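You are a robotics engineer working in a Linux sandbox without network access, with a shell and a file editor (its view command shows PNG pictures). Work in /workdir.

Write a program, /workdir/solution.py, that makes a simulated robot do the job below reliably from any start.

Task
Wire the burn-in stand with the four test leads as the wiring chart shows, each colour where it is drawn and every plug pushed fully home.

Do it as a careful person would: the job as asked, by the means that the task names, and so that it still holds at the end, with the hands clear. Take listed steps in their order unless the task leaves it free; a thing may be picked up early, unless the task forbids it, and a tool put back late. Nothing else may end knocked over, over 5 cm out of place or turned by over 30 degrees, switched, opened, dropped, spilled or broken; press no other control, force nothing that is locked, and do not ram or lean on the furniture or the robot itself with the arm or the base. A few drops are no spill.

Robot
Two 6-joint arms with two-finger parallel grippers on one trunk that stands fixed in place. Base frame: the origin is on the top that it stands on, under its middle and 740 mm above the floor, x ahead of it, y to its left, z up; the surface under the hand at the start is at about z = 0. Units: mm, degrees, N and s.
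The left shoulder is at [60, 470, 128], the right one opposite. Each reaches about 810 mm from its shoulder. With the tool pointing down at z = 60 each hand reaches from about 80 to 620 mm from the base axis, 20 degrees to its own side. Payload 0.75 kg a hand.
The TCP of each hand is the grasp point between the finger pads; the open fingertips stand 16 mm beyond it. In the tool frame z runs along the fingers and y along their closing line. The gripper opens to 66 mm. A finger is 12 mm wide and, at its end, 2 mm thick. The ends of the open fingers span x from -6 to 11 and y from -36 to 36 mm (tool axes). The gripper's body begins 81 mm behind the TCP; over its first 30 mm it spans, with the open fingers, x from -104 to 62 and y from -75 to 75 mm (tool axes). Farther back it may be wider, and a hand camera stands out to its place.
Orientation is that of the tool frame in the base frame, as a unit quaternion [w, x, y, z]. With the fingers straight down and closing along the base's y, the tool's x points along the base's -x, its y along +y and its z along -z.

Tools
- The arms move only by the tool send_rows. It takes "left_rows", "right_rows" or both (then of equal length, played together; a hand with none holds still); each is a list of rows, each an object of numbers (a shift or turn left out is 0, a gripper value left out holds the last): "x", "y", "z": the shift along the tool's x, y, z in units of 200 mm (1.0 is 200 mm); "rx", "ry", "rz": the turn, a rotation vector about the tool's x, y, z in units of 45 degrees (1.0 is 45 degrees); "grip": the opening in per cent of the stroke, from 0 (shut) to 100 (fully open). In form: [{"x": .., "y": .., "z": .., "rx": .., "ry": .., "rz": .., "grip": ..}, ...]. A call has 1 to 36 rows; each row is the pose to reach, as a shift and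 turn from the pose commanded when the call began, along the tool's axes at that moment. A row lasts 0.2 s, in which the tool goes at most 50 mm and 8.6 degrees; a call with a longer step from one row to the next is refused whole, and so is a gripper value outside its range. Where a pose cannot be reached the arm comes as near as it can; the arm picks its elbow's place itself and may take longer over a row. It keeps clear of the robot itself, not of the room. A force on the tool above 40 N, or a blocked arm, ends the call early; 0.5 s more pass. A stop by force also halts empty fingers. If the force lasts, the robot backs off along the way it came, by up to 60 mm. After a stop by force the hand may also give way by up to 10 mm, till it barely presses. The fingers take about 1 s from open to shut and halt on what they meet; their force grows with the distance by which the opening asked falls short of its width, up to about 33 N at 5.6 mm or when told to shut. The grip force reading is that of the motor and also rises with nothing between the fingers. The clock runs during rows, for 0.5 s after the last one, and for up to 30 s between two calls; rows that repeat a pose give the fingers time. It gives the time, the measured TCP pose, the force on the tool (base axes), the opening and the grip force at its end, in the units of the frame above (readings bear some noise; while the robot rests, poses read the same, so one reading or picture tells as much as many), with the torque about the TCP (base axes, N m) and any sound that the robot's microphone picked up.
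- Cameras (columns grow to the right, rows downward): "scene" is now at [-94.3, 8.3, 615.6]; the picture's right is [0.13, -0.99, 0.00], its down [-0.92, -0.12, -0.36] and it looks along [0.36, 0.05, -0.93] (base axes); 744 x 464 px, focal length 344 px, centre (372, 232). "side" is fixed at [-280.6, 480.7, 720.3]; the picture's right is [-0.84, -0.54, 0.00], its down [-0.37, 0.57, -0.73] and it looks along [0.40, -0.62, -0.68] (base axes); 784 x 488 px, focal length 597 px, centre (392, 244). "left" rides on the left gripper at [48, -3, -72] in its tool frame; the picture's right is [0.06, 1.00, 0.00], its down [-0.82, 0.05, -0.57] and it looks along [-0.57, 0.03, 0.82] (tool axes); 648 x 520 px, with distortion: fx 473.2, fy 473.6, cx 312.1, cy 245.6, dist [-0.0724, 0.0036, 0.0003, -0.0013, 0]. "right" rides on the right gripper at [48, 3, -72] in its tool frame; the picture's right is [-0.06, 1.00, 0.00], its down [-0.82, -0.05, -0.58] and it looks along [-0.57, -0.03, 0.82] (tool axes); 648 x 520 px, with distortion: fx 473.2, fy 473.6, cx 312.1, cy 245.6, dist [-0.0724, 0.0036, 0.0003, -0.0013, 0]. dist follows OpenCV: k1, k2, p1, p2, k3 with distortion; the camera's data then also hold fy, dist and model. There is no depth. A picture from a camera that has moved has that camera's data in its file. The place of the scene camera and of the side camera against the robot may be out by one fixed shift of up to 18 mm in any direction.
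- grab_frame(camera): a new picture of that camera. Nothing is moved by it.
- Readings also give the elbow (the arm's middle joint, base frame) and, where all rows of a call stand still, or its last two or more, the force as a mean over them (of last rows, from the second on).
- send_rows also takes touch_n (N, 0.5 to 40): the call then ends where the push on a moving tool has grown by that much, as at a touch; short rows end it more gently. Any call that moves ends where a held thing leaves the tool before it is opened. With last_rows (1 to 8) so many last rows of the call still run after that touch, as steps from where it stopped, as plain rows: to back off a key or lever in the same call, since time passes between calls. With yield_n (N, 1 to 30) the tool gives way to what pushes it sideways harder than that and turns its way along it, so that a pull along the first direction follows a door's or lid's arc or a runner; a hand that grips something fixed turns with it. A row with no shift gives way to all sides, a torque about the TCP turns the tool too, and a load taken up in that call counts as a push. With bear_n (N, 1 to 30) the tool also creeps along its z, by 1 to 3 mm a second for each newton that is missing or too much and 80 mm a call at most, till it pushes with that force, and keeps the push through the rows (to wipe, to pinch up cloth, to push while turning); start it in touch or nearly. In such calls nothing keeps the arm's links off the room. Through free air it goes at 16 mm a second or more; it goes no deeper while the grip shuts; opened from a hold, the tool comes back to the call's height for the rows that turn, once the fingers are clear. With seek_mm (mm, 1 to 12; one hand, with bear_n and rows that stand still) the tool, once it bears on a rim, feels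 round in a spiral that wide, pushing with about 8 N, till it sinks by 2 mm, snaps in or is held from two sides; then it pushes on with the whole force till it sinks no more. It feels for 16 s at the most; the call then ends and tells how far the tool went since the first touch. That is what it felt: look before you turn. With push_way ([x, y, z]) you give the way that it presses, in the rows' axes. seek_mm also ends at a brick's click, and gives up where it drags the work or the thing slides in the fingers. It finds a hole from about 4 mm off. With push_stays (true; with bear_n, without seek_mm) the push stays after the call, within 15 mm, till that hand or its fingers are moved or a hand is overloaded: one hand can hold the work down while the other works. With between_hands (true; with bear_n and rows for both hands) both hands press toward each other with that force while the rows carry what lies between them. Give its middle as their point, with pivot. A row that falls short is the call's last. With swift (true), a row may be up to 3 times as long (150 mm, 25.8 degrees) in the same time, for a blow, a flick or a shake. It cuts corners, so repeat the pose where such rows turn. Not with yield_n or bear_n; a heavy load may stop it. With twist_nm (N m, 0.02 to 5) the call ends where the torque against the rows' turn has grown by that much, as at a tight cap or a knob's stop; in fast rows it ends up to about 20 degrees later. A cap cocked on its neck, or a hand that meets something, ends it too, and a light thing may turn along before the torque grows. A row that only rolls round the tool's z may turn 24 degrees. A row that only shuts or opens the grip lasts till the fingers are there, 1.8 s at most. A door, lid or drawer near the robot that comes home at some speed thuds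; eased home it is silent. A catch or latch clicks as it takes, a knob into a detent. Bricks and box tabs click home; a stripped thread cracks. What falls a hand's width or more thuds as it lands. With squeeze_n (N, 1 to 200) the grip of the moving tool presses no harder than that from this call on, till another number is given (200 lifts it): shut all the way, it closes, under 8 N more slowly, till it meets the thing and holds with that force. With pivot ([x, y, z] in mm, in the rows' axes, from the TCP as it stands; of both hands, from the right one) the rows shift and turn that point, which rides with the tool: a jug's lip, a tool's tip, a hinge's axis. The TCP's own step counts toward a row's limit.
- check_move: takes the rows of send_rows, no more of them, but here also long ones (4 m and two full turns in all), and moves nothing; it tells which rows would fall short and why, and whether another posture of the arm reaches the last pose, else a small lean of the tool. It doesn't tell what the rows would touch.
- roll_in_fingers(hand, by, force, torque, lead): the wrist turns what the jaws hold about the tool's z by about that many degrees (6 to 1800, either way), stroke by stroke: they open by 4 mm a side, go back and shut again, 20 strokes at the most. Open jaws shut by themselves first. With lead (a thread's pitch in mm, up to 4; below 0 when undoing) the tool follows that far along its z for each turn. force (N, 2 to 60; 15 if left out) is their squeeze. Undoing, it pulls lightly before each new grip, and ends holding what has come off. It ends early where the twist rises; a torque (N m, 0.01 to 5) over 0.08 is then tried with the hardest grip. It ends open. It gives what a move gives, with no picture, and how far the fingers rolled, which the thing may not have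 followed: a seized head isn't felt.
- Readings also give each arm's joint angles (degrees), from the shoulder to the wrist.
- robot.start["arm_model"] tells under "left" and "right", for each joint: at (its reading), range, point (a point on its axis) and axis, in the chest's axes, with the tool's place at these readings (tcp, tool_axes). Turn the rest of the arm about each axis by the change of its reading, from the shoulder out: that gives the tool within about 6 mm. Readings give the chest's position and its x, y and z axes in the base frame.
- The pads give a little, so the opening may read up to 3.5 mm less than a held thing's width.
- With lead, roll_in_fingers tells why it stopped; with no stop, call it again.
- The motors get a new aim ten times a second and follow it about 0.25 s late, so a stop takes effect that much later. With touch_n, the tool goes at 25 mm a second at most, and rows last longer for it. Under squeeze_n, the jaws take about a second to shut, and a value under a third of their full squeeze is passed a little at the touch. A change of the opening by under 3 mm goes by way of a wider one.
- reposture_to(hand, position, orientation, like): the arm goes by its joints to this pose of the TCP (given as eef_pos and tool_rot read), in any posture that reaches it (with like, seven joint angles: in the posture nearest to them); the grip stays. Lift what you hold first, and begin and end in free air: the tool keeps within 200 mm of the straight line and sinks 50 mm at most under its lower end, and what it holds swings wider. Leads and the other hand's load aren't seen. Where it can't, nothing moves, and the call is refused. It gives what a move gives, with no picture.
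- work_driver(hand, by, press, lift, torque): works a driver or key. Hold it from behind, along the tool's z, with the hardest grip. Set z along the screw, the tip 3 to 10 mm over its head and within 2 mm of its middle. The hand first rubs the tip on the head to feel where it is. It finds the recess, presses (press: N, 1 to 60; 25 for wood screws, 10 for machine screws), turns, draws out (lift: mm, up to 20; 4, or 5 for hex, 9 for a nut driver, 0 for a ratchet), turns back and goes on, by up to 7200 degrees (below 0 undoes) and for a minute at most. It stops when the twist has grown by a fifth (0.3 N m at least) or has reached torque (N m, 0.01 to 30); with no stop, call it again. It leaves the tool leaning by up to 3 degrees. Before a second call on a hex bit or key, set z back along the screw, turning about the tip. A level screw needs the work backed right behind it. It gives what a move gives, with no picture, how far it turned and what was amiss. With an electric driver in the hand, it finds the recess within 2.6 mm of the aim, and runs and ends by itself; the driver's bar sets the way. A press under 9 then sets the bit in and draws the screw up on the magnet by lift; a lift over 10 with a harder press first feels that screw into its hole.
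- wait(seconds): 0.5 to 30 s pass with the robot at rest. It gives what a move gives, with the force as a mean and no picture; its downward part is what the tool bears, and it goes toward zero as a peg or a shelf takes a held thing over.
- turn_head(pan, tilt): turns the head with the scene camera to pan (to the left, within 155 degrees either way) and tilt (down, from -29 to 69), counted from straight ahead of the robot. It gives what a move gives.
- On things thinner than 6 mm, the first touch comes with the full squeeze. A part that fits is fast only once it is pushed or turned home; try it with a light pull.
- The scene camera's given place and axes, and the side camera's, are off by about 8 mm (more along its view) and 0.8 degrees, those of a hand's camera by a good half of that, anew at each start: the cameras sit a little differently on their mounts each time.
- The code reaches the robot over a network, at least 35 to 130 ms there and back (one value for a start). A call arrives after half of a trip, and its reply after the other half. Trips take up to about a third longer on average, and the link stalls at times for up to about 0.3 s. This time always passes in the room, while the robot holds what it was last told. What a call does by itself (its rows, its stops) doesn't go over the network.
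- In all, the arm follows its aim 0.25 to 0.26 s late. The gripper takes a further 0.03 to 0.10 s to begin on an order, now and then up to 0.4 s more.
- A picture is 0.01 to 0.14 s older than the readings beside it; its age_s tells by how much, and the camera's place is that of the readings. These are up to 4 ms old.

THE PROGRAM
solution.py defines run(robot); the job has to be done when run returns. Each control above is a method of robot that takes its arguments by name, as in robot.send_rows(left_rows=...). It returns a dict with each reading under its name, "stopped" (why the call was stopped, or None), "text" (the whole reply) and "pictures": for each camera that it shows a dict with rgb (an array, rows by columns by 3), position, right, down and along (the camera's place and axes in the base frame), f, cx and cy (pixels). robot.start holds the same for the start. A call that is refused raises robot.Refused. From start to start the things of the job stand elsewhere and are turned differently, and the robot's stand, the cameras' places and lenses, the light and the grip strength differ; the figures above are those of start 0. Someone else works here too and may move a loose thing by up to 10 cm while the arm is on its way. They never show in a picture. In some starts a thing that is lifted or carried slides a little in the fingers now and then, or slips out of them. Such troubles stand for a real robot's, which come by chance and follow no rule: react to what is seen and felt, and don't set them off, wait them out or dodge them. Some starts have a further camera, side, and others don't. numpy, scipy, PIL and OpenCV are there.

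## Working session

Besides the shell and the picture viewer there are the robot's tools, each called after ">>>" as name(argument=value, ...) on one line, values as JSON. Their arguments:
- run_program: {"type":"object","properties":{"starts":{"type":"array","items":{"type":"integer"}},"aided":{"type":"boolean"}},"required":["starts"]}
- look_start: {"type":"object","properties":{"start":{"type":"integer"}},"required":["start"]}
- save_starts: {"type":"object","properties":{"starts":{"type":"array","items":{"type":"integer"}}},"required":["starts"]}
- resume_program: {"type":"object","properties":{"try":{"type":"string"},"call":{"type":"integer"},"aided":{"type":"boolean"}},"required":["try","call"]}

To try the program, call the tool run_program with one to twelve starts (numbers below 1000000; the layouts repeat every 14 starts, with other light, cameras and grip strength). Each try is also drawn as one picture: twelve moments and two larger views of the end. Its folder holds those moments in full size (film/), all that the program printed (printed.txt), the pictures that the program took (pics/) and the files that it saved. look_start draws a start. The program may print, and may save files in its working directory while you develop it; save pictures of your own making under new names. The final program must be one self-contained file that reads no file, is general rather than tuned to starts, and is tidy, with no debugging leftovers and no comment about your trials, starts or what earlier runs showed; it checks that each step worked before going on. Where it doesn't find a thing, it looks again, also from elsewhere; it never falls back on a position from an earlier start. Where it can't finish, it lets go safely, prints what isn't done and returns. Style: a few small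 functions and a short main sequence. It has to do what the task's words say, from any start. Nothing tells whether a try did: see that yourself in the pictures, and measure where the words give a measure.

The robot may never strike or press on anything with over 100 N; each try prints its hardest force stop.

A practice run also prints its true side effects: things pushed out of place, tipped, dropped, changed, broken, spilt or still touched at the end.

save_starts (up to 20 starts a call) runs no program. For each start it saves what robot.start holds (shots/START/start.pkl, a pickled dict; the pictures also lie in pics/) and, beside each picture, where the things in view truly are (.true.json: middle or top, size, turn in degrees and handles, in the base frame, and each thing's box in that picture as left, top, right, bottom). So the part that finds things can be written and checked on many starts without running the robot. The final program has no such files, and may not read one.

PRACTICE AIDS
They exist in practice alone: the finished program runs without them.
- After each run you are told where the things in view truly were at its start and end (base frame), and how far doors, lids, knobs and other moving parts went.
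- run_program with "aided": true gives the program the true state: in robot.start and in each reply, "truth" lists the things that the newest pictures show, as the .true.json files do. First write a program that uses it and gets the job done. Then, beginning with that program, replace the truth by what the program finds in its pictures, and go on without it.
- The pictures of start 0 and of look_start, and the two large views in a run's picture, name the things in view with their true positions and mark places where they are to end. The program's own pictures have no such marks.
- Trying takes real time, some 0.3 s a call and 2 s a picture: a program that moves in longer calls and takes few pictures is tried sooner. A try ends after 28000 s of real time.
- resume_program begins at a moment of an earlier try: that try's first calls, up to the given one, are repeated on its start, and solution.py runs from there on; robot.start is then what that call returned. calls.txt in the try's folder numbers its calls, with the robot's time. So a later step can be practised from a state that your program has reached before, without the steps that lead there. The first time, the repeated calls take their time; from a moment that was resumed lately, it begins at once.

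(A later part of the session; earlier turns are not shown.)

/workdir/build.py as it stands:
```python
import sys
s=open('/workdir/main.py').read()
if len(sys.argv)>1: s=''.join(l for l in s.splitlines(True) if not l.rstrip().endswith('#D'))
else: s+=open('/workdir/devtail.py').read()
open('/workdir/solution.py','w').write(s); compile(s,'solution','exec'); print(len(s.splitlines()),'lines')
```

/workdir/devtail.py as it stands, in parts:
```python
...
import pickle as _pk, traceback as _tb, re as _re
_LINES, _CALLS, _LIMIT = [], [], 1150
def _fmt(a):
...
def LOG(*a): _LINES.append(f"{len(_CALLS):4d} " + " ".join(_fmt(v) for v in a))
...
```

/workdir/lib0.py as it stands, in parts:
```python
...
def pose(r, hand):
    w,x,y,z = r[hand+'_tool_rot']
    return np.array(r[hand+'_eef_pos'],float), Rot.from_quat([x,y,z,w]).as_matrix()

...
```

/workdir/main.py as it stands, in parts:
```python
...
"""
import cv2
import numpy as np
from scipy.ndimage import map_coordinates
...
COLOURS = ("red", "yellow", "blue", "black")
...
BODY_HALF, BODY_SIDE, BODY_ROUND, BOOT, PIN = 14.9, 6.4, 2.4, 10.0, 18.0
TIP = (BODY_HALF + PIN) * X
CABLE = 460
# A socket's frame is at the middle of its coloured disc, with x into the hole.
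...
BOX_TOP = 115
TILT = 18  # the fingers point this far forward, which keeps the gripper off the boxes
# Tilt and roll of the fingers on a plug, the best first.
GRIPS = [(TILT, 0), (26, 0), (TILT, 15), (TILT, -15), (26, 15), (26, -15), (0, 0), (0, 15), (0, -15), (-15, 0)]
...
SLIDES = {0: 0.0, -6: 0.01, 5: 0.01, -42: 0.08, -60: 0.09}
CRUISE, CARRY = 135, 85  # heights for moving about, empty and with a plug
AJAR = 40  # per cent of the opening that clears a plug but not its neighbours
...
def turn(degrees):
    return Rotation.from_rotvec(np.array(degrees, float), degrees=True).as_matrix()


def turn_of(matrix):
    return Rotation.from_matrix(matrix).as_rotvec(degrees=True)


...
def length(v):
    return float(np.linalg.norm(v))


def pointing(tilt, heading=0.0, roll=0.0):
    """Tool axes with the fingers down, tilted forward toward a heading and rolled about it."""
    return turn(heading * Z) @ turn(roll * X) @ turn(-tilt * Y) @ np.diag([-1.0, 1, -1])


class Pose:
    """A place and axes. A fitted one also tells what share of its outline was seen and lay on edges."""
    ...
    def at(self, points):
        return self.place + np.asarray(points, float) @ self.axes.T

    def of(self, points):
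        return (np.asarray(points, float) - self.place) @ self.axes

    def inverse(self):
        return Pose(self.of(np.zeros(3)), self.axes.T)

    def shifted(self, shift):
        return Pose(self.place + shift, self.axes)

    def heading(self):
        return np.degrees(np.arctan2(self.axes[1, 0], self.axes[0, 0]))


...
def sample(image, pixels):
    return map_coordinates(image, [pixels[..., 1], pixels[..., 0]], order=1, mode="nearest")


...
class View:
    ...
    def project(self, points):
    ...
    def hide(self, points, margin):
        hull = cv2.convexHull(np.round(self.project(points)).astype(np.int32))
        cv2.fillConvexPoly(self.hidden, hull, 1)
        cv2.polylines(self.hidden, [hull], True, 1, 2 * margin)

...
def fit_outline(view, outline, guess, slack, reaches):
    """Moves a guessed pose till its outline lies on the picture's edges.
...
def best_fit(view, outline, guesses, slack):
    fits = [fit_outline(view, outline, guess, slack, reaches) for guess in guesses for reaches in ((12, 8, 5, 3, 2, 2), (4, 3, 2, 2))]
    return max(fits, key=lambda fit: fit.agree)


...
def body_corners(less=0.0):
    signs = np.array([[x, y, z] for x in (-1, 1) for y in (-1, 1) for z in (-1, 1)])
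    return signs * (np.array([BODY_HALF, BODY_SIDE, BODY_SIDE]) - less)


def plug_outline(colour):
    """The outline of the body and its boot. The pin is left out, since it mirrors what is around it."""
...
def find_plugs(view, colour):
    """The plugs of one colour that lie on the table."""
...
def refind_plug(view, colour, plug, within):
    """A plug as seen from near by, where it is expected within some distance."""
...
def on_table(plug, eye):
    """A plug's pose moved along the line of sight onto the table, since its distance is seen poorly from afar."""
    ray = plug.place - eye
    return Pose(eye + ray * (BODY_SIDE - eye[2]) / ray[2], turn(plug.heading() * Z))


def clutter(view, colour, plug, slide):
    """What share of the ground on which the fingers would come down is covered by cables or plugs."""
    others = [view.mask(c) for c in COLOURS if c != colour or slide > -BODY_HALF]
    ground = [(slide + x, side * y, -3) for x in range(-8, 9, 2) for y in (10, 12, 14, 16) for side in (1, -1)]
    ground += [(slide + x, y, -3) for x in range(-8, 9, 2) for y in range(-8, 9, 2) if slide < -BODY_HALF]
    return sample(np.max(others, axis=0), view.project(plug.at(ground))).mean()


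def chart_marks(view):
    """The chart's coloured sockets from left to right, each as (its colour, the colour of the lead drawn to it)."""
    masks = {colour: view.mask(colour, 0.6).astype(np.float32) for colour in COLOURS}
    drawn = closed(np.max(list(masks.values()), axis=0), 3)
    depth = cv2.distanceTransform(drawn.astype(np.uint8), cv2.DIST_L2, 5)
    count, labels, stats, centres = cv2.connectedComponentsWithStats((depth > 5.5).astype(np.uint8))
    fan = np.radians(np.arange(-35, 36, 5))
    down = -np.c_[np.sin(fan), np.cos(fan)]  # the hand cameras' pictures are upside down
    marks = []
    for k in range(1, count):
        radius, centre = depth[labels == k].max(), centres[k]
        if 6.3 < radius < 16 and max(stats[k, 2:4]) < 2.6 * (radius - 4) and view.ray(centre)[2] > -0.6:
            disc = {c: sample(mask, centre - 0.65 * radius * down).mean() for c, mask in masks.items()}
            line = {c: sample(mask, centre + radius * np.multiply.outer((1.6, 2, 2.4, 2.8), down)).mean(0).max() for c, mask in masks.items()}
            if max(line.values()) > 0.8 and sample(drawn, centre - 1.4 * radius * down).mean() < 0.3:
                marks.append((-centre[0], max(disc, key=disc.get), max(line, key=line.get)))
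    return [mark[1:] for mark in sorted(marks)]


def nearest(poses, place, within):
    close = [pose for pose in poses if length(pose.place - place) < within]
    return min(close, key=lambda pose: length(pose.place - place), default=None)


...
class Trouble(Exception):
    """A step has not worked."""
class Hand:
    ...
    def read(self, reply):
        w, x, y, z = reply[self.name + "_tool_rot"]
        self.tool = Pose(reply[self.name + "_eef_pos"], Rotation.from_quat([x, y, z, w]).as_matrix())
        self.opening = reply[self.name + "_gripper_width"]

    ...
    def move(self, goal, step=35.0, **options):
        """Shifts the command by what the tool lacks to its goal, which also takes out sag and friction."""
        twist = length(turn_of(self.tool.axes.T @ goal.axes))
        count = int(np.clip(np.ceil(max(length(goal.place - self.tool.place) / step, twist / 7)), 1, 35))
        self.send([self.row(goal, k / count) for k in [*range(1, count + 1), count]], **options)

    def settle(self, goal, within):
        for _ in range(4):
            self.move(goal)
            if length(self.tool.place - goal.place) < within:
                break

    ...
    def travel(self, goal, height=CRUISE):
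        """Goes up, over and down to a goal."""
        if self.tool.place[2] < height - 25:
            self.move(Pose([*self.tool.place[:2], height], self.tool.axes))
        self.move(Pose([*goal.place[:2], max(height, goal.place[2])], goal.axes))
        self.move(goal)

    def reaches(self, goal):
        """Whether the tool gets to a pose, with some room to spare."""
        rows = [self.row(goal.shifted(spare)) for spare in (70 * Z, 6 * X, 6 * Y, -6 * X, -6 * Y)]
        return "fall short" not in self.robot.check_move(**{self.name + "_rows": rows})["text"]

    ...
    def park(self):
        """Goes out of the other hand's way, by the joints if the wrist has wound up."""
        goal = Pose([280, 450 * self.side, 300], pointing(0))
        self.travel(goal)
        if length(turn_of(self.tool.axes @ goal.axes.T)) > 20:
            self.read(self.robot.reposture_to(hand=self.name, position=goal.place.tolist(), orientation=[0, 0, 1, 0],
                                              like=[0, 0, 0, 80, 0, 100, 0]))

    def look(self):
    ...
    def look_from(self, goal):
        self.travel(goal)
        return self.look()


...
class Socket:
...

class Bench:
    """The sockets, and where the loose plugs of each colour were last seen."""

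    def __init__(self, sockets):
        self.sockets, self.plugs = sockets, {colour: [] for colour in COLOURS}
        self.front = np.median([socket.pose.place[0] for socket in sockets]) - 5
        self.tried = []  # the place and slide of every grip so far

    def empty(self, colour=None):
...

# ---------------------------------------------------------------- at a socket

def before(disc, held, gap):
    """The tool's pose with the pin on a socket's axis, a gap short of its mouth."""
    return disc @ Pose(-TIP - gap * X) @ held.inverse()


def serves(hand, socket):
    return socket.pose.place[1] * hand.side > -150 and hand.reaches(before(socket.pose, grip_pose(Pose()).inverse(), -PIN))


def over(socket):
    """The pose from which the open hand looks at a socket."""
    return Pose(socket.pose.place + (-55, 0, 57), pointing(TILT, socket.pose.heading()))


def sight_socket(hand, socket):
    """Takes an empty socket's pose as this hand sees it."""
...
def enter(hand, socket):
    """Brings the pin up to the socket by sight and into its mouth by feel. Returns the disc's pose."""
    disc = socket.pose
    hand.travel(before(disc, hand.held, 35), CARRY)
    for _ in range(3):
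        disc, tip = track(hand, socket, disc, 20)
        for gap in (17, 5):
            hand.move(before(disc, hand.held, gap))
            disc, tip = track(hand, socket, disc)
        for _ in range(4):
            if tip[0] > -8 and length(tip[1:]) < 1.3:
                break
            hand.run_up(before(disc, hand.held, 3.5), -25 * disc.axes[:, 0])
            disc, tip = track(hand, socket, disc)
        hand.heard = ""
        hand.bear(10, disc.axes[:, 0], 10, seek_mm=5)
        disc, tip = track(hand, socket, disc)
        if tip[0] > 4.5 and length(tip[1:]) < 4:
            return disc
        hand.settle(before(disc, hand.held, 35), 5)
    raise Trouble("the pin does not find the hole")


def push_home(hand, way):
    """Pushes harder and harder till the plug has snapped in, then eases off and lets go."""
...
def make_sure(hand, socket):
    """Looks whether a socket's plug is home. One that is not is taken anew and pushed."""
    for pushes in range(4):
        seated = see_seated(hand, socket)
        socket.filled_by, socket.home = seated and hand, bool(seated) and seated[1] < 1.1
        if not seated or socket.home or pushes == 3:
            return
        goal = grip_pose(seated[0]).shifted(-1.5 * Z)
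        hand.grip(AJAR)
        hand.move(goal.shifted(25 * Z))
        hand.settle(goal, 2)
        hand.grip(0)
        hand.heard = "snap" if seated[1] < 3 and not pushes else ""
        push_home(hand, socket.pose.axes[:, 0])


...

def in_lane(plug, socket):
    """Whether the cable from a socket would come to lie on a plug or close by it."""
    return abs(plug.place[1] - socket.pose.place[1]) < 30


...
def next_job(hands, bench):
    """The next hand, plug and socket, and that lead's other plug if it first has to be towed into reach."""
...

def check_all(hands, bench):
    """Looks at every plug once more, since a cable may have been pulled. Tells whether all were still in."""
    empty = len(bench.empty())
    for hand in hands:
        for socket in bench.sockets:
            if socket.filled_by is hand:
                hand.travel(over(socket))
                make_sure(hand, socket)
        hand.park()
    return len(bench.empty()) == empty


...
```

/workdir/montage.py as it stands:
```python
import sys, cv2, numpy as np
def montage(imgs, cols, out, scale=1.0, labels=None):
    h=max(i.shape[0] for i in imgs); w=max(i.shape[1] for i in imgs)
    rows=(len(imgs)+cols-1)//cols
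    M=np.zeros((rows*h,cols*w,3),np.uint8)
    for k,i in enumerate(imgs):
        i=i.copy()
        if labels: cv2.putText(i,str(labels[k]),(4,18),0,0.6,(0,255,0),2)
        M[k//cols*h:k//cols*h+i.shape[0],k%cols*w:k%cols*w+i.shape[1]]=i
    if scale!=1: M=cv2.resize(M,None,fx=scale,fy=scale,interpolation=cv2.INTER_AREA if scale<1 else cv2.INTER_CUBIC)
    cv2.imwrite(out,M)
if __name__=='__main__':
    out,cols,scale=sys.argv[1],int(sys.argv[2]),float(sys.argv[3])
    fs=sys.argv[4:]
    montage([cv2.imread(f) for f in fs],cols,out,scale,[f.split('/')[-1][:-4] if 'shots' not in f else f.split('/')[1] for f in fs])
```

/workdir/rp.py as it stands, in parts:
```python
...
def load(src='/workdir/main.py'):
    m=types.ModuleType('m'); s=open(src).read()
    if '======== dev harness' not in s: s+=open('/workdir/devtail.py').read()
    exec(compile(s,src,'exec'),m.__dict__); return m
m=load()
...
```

View /workdir/runs/020_start149/film/10_851s.png

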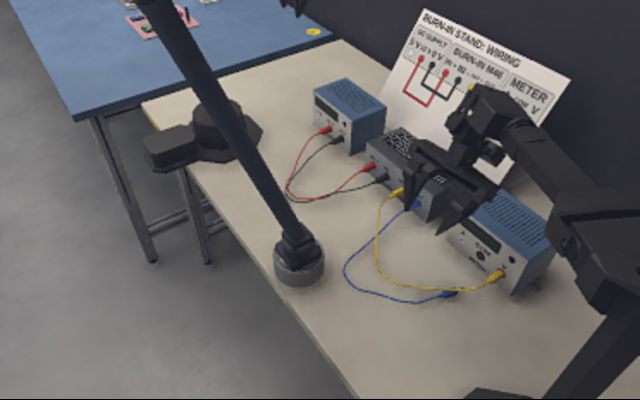

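```bash
cd /workdir && cp main.py main_v3.py && cat > edit1.py <<'E'
import re
s=open('main.py').read()
def sub(a,b,new):
    """replace from the start of a up to the start of b"""
    global s
    i=s.index(a); j=s.index(b,i); s=s[:i]+new+s[j:]
def rep(a,b):
    global s
    assert s.count(a)==1,(a,s.count(a)); s=s.replace(a,b)

rep('import cv2\n','from functools import cache\n\nimport cv2\n')
rep('CABLE = 460','CABLE = 440')
sub('# Tilt and roll of the fingers','CRUISE, CARRY','''# Ways to hold a plug, as (slide along it, tilt, yaw, roll), the best first.
GRIPS = [grip for _, grip in sorted(
    (cost + 0.5 * abs(yaw) + 0.8 * abs(roll), (slide, tilt, yaw, roll))
    for slide, tilt, cost in ((0, TILT, 0), (0, 12, 6), (0, 26, 8), (-7, TILT, 10), (-7, 26, 14), (-7, 5, 20), (-7, 35, 60), (0, -20, 90))
    for yaw in (0, 25, -25) for roll in (0, 15, -15, 25, -25))]
# Where along a lead the fingers may come down before they slide up to the plug, and how much speaks against that.
LANDINGS = {0: 0.0, -12: 0.02, -25: 0.03, -40: 0.04, -55: 0.05, -70: 0.06}
''')
sub('def clutter(','def chart_marks','''def clutter(view, colour, plug):
    """For each landing, what share of the ground under and between the fingers is covered by other leads."""
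    view.hide(plug.at(body_corners()), 3)
    masks = {c: view.mask(c).astype(np.float32) for c in COLOURS}
    every, others = np.max(list(masks.values()), axis=0), np.max([masks[c] for c in COLOURS if c != colour], axis=0)
    under = np.array([(x, side * y, -4) for x in range(-9, 10, 2) for y in (10, 12, 14, 16, 18) for side in (1, -1)])
    between = np.array([(x, y, -4) for x in range(-9, 10, 2) for y in range(-8, 9, 2)])
    return {landing: sum(sample(mask, view.project(plug.at(ground + landing * X))).mean()
                         for mask, ground in ((every, under), (others, between))) for landing in LANDINGS}


''')
sub('class Bench:','# ---------------------------------------------------------------- at a socket','''def cable(start, end):
    """Where a lead's cable is likely to lie, from one of its ends to a little past its middle."""
    t = np.linspace(0, 1, 41)[:, None]
    for reach in range(60, 400, 15):
        a, b, c, d = (pose.at(-back * X)[:2] for pose, back in ((start, 30), (start, reach), (end, reach), (end, 30)))
        curve = (1 - t) ** 3 * a + 3 * (1 - t) ** 2 * t * b + 3 * (1 - t) * t ** 2 * c + t ** 3 * d
        if np.linalg.norm(np.diff(curve, axis=0), axis=1).sum() > CABLE:
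            break
    return curve[:25]


def crowding(plug, points):
    """How near some points on the table come to the part of a lead where the fingers take its plug."""
    spots = plug.at(np.outer((-45, -30, -15, 0, 15), X))[:, None, :2]
    return np.exp(-(np.linalg.norm(spots - points, axis=2).min(1) / 28) ** 2) @ (0.3, 0.5, 1, 1, 0.5)


class Bench:
    """The sockets, and where the loose plugs of each colour were last seen."""

    def __init__(self, sockets):
        self.sockets, self.plugs = sockets, {colour: [] for colour in COLOURS}
        self.front = np.median([socket.pose.place[0] for socket in sockets]) - 5
        self.tried = []  # the colour, place and landing of every grip so far

    def empty(self, colour=None):
        return [s for s in self.sockets if not s.filled_by and colour in (None, s.lead)]

    def twin(self, socket):
        return next(s for s in self.sockets if s.lead == socket.lead and s is not socket)

    def tries(self, colour, plug):
        return [landing for c, place, landing in self.tried if c == colour and length(place - plug.place) < 35]

    def pairs(self):
        """A loose plug for each empty socket that has one, so that no lead crosses itself."""
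        pairs = {}
        for colour, known in self.plugs.items():
            sockets = self.empty(colour)
            plugs = sorted(known, key=lambda plug: plug.place[0] + 100 * len(self.tries(colour, plug)))[:len(sockets)]
            if len(plugs) == 1:
                sockets.sort(key=lambda socket: abs(socket.pose.place[1] - plugs[0].place[1]))
            pairs.update(zip(sockets, sorted(plugs, key=lambda plug: -plug.place[1])))
        return pairs

    def look_down(self, hand, x, y, z=210):
        """Notes the loose plugs below a place. Returns the view and those plugs."""
        view, seen = hand.look_from(Pose([x, y, z], pointing(-25))), {}
        for colour in {socket.lead for socket in self.empty()}:
            filled = [s.pose for s in self.sockets if s.filled_by and s.lead == colour]
            seen[colour] = [on_table(plug, view.camera.place) for plug in find_plugs(view, colour)
                            if abs(plug.place[1] - y) < 125 and plug.place[0] < self.front + 5
                            and not (plug.place[2] > 9 and nearest(filled, plug.at(TIP), 50))]
            unseen = [plug for plug in self.plugs[colour] if not nearest(seen[colour], plug.place, 40)]
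            if len(seen[colour] + unseen) > len(self.empty(colour)):
                unseen = [plug for plug in unseen if abs(plug.place[1] - y) > 110]
            self.plugs[colour] = seen[colour] + unseen
        return view, seen

    def sweep(self, hand, again=0):
        """Searches one hand's half of the table anew, each further time from other places."""
        for known in self.plugs.values():
            known[:] = [plug for plug in known if plug.place[1] * hand.side < 0]
        x, z, ys = ((150, 210, (20, 160, 300)), (215, 180, (0, 95, 190, 285, 380)), (120, 190, (50, 140, 230, 320)))[again % 3]
        for y in ys:
            self.look_down(hand, x, y * hand.side, z)
        LOG("plugs", {c[:3]: [np.r_[p.place[:2], p.heading()] for p in ps] for c, ps in self.plugs.items() if self.empty(c)})  #D

    def free_places(self, hand, socket):
        """Places for a socket's plug, the best first: near the socket, and away from the other leads."""
        pairs = self.pairs()
        ends = {s: s.pose if s.filled_by else pairs.get(s) for s in self.sockets if s.lead != socket.lead}
        lines = [cable(end, ends[self.twin(s)] or end) for s, end in ends.items() if end]
        lines += [plug.at(np.outer((-15, 0, 15, 30), X))[:, :2] for plug in pairs.values()]
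        places = [Pose([self.front - back, k * hand.side, BODY_SIDE]) for back in (75, 100, 125) for k in range(-20, 301, 10)]
        return sorted(places, key=lambda place: sum(crowding(place, line) for line in lines)
                      + abs(place.place[1] - socket.pose.place[1]) / 60)

    def clears(self, tool):
        """Whether a hand that is ajar keeps off the boxes and the plugs in them."""
        body = [(x, y, -81) for x in np.linspace(-104, 62, 12) for y in (-75, 0, 75)] + [(75, -25, -55), (75, 25, -55)]
        fingers = [(x, y * side, 16 - up) for up in (0, 10, 20, 30, 55) for x in (-6 - 0.3 * up, 2, 11 + 0.15 * up)
                   for y in (13, 15 + 0.4 * up) for side in (1, -1)]
        x, y, z = tool.at(body + fingers).T
        plugs = [(x > self.front - 34) & (abs(y - s.pose.place[1]) < 9) & (z < 46) for s in self.sockets if s.filled_by]
        return not np.any(plugs + [(x > self.front) & (z < BOX_TOP)])


# ---------------------------------------------------------------- taking and leaving a plug

def grip_pose(plug, slide=0, tilt=TILT, yaw=0, roll=0):
    """Where the tool holds a plug, its fingertips level with the plug's underside."""
    axes = pointing(tilt, yaw, roll)
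    return plug @ Pose(slide * X + (0.22 * abs(roll) - 5) * Z - axes @ (2, 0, 16), axes)


def gets_to(hand, tool, bench):
    return bench.clears(tool) and hand.reaches(tool)


def find_grip(hand, plug, bench, landing=0):
    """The best way for this hand to hold a plug, if there is one."""
    level = Pose([*plug.place[:2], BODY_SIDE], turn(plug.heading() * Z))
    for grip in GRIPS if plug.place[1] * hand.side > -130 else ():
        if all(gets_to(hand, grip_pose(level @ Pose(along * X), *grip), bench) for along in {0, landing}):
            return grip


def overlook(hand, colour, plug, bench):
    """Looks at a plug from above. Returns its pose and the landing with the least under the fingers."""
    bench.plugs[colour].remove(plug)
    x, y = max(plug.place[0] + 20, 140), plug.place[1]
    for viewpoint in ((x, y), (x - 45, y + 45, 180), (x - 45, y - 45, 180)):
        view, seen = bench.look_down(hand, *viewpoint)
        if found := nearest(seen[colour], plug.place, 50 if len(bench.empty(colour)) > 1 else 130):
            bench.plugs[colour].remove(found)
            tries, covered = bench.tries(colour, found), clutter(view, colour, found)
            landings = sorted(LANDINGS, key=lambda k: LANDINGS[k] + covered[k] + 0.1 * tries.count(k))
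            landing = next((k for k in landings if not k or find_grip(hand, found, bench, k)))
            LOG("clutter", np.r_[found.place[:2], found.heading()], list(covered.values()), landing)  #D
            bench.tried.append((colour, found.place, landing))
            return found, landing
    raise Trouble("the plug is not where it was seen")


def close_in(hand, colour, plug, landing, bench):
    """Comes down to just above a plug. Returns its pose as seen from there and a grip that suits it."""
    near = None
    for standoff in ((15, 0, -68), (5, 18, -80), (5, -18, -80), None):
        grip = find_grip(hand, near or plug, bench, landing) or find_grip(hand, near or plug, bench)
        LOG("grip", grip)  #D
        if not grip or not (near or standoff):
            raise Trouble("the hand cannot get at the plug" if standoff else "the plug no longer lies where it was")
        if near:
            break
        hand.travel(grip_pose(plug, *grip) @ Pose(standoff), 100)
        near = refind_plug(hand.look(), colour, plug, 32)
        LOG("plug far", near and (near.place, turn_of(near.axes), near.agree, near.seen))  #D
    hand.grip(AJAR)
    hand.settle(grip_pose(near, *grip) @ Pose(-26 * Z), 4)
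    nearer = refind_plug(hand.look(), colour, near, 10)
    LOG("plug near", nearer and (nearer.place, turn_of(nearer.axes), nearer.agree, nearer.seen))  #D
    return nearer or near, grip


def lower_onto_table(hand, goal):
    """Goes down till the fingers touch. Friction can pass for a touch, so one well above the goal is tried again."""
    for force in (4, 6):
        hand.move(goal.shifted(-8 * Z), 5, touch_n=force)
        LOG("down", hand.tool.place - goal.place)  #D
        if hand.tool.place[2] < goal.place[2] + 3.5:
            break
    hand.move(hand.tool.shifted(3 * Z))


def get_astride(hand, plug, grip, landing):
    """Sets the fingers down at a landing and slides them up to the plug, which pushes other cables aside."""
    goal = grip_pose(plug, *grip)
    start = goal.shifted(landing * plug.axes[:, 0])
    hand.settle(start.shifted(15 * Z), 2.5)
    lower_onto_table(hand, start)
    if landing:
        for step in (8, 35):
            hand.move(Pose([*goal.place[:2], hand.tool.place[2]], goal.axes), step)
            LOG("slid", hand.tool.place - goal.place)  #D
    if grip[3]:
        hand.grip(29)
        lower_onto_table(hand, goal.shifted(-2 * Z))


def shut_on(hand, colour, plug, grip):
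    """Shuts the fingers on a plug, and anew if they have caught a cable too or sit badly on it."""
    wanted = grip_pose(Pose(), *grip[:2]).inverse()
    for _ in range(3):
        hand.grip(0)
        LOG("shut", hand.opening)  #D
        if hand.opening < 10.5:
            break
        shift = 4 * Z
        if hand.opening < 13.2:
            hand.held = Pose(hand.tool.of(plug.place) * (1, 0, 1), wanted.axes)
            see_held(hand, colour)
            plug, hand.held = hand.tool @ hand.held, None
            shift = plug.place - hand.tool.at(wanted.place)
            LOG("off", plug.axes.T @ shift)  #D
            if abs(shift @ plug.axes[:, 0]) < 6 and shift[2] > -5:
                hand.held = hand.tool.inverse() @ plug
                return
        hand.grip(AJAR)
        hand.move(hand.tool.shifted(shift), 5)
    raise Trouble("the fingers have not closed on this plug alone")


def pick_up(hand, colour, plug, bench):
    """Takes a plug, draws it back from under any cable that lies on it, and lifts it. Returns the grip."""
    plug, landing = overlook(hand, colour, plug, bench)
    plug, grip = close_in(hand, colour, plug, landing, bench)
    get_astride(hand, plug, grip, landing)
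    shut_on(hand, colour, plug, grip)
    hand.move(hand.tool.shifted(10 * Z - 45 * plug.axes[:, 0]), 15)
    hand.move(hand.tool.shifted(55 * Z))
    see_held(hand, colour)
    return grip


def see_held(hand, colour):
    """Finds anew how the plug sits in the fingers and returns the view, with the plug hidden."""
    if hand.opening < 9:
        hand.held = None
        raise Trouble("the plug has slipped out of the fingers")
    view, outline, plug = hand.look(), plug_outline(colour), hand.tool @ hand.held
    still = fit_outline(view, outline, plug, [0.03] * 6, (2,))
    guesses = [plug] if still.agree > 0.5 else [plug @ Pose((x, 0, z)) for x in (-6, 0, 6, 12) for z in (-5, 0, 5)]
    moved = best_fit(view, outline, guesses, (6, .5, 3, .7, 8, 1))
    LOG("held", (hand.tool.inverse() @ moved).place, turn_of(pointing(0) @ hand.tool.axes.T @ moved.axes), moved.agree, still.agree)  #D
    if moved.agree > max(0.5, still.agree + 0.12):
        hand.held = hand.tool.inverse() @ moved
    plug = hand.tool @ hand.held
    view.hide(plug.at(body_corners()), 3)
    view.hide(plug.at([(x, y, 1) for x in (BODY_HALF, TIP[0]) for y in (-2, 2)]), 4)
    return view


def let_go(hand, way=Z):
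    hand.grip(AJAR)
    hand.held = None
    hand.move(hand.tool.shifted(30 * way))


def put_down(hand, socket, bench):
    """Lays the held plug on a free part of the table near its socket, its pin toward the stand."""
    goals = [place @ hand.held.inverse() for place in bench.free_places(hand, socket)]
    goal = next((goal for goal in goals if gets_to(hand, goal, bench)), goals[0])
    LOG("put down", goal.place)  #D
    hand.travel(goal.shifted(20 * Z), CARRY)
    lower_onto_table(hand, goal)
    let_go(hand)


''')
sub('def serves(','def over(','''def serves(hand, socket, held=grip_pose(Pose()).inverse()):
    return socket.pose.place[1] * hand.side > -130 and hand.reaches(before(socket.pose, held, -PIN))


''')
rep('if tip[0] > 4.5 and length(tip[1:]) < 4:','if "snap" in hand.heard or tip[0] > 4.5 and length(tip[1:]) < 4:')
rep('bool(seated) and seated[1] < 1.1','bool(seated) and seated[1] < (1.2 if pushes else 0.8)')
sub('def in_lane(','def check_all(','''def next_job(bench):
    """The socket and plug to begin with, in the order that lays the fewest cables over loose plugs."""
    pairs = {socket: plug for socket, plug in bench.pairs().items() if socket.failures < 7}

    @cache
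    def covers(filled, twin_waits, socket):
        twin = bench.twin(filled)
        return crowding(pairs[socket], cable(filled.pose, pairs[twin] if twin_waits else twin.pose))

    def risk(socket, waiting):
        low, high = sorted((socket.pose.place[1], pairs[socket].place[1]))
        passed = [other for other in waiting if low < pairs[other].place[1] < high]
        filled = [s for s in bench.sockets if s.filled_by or s in pairs and s not in waiting]
        return (sum(0.6 if other.lead == socket.lead else 0.3 for other in passed)
                + sum(covers(s, bench.twin(s) in waiting, socket) for s in filled) + total(waiting - {socket}))

    @cache
    def total(waiting):
        return min((risk(socket, waiting) for socket in waiting), default=0)

    return min(pairs.items(), key=lambda pair: risk(pair[0], frozenset(pairs)) + 1.5 * pair[0].failures, default=None)


def choose_hand(hands, socket, plug, bench):
    """A hand that gets at the plug, if possible one that also gets at the socket."""
    order = sorted(hands, key=lambda hand: (not serves(hand, socket), -hand.side * (socket.pose.place[1] + plug.place[1])))
    return next((hand for hand in order if find_grip(hand, plug, bench)), order[0])


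def do_job(hand, socket, plug, bench):
    """Puts a plug into its socket, or lays it nearer to that where this hand or grip will not do."""
    LOG("=== job", hand.name, socket.lead, socket.pose.place, np.r_[plug.place[:2], plug.heading()])  #D
    direct = serves(hand, socket)
    if direct:
        sight_socket(hand, socket)
    tilt = pick_up(hand, socket.lead, plug, bench)[1]
    if not (direct and 0 < tilt < 30 and serves(hand, socket, hand.held)):
        socket.failures += 0.5
        return recover(hand, socket, bench)
    push_home(hand, enter(hand, socket).axes[:, 0])
    make_sure(hand, socket)
    if not socket.filled_by:
        raise Trouble("the plug has not stayed in the socket")


def recover(hand, socket, bench):
    """Frees the hand without dropping a plug and looks how things lie now."""
    if hand.held and hand.opening > 5:
        put_down(hand, socket, bench)
    else:
        let_go(hand)
    hand.travel(Pose([*hand.tool.place[:2], CRUISE], hand.tool.axes))
    hand.grip(100)
    bench.sweep(hand)


def search(hands, bench, again):
    for hand in hands:
        bench.sweep(hand, again)
        hand.park()


def wire(hands, bench):
    """Fills the empty sockets one by one. Where no plug is at hand, it searches the table again."""
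    for again in range(4):
        if bench.empty():
            search(hands, bench, again)
        if not again and len(bench.pairs()) < len(bench.empty()):
            continue
        while job := next_job(bench):
            hand = choose_hand(hands, *job, bench)
            try:
                do_job(hand, *job, bench)
            except Trouble as trouble:
                LOG("TROUBLE", str(trouble))  #D
                job[0].failures += 1
                recover(hand, job[0], bench)
            hand.grip(100)
            hand.park()


''')
open('main.py','w').write(s)
E
python3 edit1.py && sed -i 's/\[\], \[\], 1150/[], [], 1500/' devtail.py && python3 build.py && python3 - <<'E'
import pickle,glob,json
print(glob.glob('/workdir/shots/*')[:30])
print(open(glob.glob('/workdir/shots/0/**/*scene.true.json',recursive=True)[0]).read()[:900])
E
```

```text
1021 lines
['/workdir/shots/3', '/workdir/shots/8', '/workdir/shots/5', '/workdir/shots/17', '/workdir/shots/9', '/workdir/shots/2', '/workdir/shots/11', '/workdir/shots/13', '/workdir/shots/6', '/workdir/shots/14', '/workdir/shots/19', '/workdir/shots/7', '/workdir/shots/0', '/workdir/shots/10', '/workdir/shots/18', '/workdir/shots/15', '/workdir/shots/12', '/workdir/shots/16', '/workdir/shots/4', '/workdir/shots/1']
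{"time_s": 0.0, "things": [{"name": "black test lead", "centre": [-8.0, 187.0, 3.0], "corners": [[91.0, 218.0, 7.0], [-83.0, 214.0, 1.0], [-80.0, 164.0, 1.0], [89.0, 148.0, 7.0]], "top_z": 7.0, "box": [252, 242, 314, 349]}, {"name": "black plug", "centre": [118.0, 217.0, 7.0], "size": [13.0, 13.0, 58.0], "yaw": -92.0, "tilt": 90, "foot_top_z": [0.0, 13.0], "box": [274, 214, 285, 242]}, {"name": "black plug", "centre": [116.0, 147.0, 7.0], "size": [13.0, 13.0, 58.0], "yaw": -92.0, "tilt": 90, "foot_top_z": [0.0, 13.0], "box": [311, 219, 321, 248]}, {"name": "red test lead", "centre": [109.0, -100.0, 3.0], "corners": [[210.0, -71.0, 7.0], [168.0, -14.0, 7.0], [32.0, -124.0, 2.0], [63.0, -161.0, 2.0]], "top_z": 7.0, "box": [406, 203, 483, 300]}, {"name": "red plug", "centre": [190.0, 2.0, 7.0], "size": [13.0, 13.0, 58.0], "yaw": -54.0, "tilt": 90, "foot_top_z": [0.0, 13.0], "box": [391, 195
```

```bash
cd /workdir && cat > t30.py <<'E'
from rp import *
import json,time
ims=[]
for st in range(14):
    T={}
    for f in glob.glob(f'shots/{st}/**/*.true.json',recursive=True):
        for t in json.load(open(f))['things']: T[(t['name'],tuple(t['centre']))]=t
    if st==0: print([k for k in T if 'plug' not in k[0]])
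    sup=[k[1] for k in T if 'supply' in k[0].lower()][0]
    B=sup[1]>250
    ys=np.array([200,150,25,-22,-78,-125,-300,-350])+(100 if B else 0)
    leads=['red','black','red','black','yellow','blue','blue','yellow']
    socks=[m.Socket('red',l,m.Pose([292,y,38])) for l,y in zip(leads,ys)]
    b=m.Bench(socks)
    for k,t in T.items():
        if k[0].endswith(' plug'): b.plugs[k[0].split()[0]].append(m.Pose(t['centre'],m.turn((t['yaw']+90)*m.Z)))
    out=[];t0=time.time()
    while job:=m.next_job(b):
        s,p=job; out.append(f"{s.lead[:3]}({p.place[0]:.0f},{p.place[1]:.0f},{p.heading():.0f})>{s.pose.place[1]:.0f}")
        s.filled_by=1; b.plugs[s.lead].remove(p)
    print(st,sup[1],f"{time.time()-t0:.1f}s",' '.join(out))
E
python3 t30.py
```

```text
[('black test lead', (-8.0, 187.0, 3.0)), ('red test lead', (109.0, -100.0, 3.0)), ('blue test lead', (70.0, -202.0, 3.0)), ('yellow test lead', (99.0, -275.0, 4.0)), ('wiring chart', (531.0, -139.0, 133.0))]Traceback (most recent call last):
  File "/workdir/t30.py", line 9, in <module>
    sup=[k[1] for k in T if 'supply' in k[0].lower()][0]
        ~~~~~~~~~~~~~~~~~~~~~~~~~~~~~~~~~~~~~~~~~~~~~^^^
IndexError: list index out of range
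```

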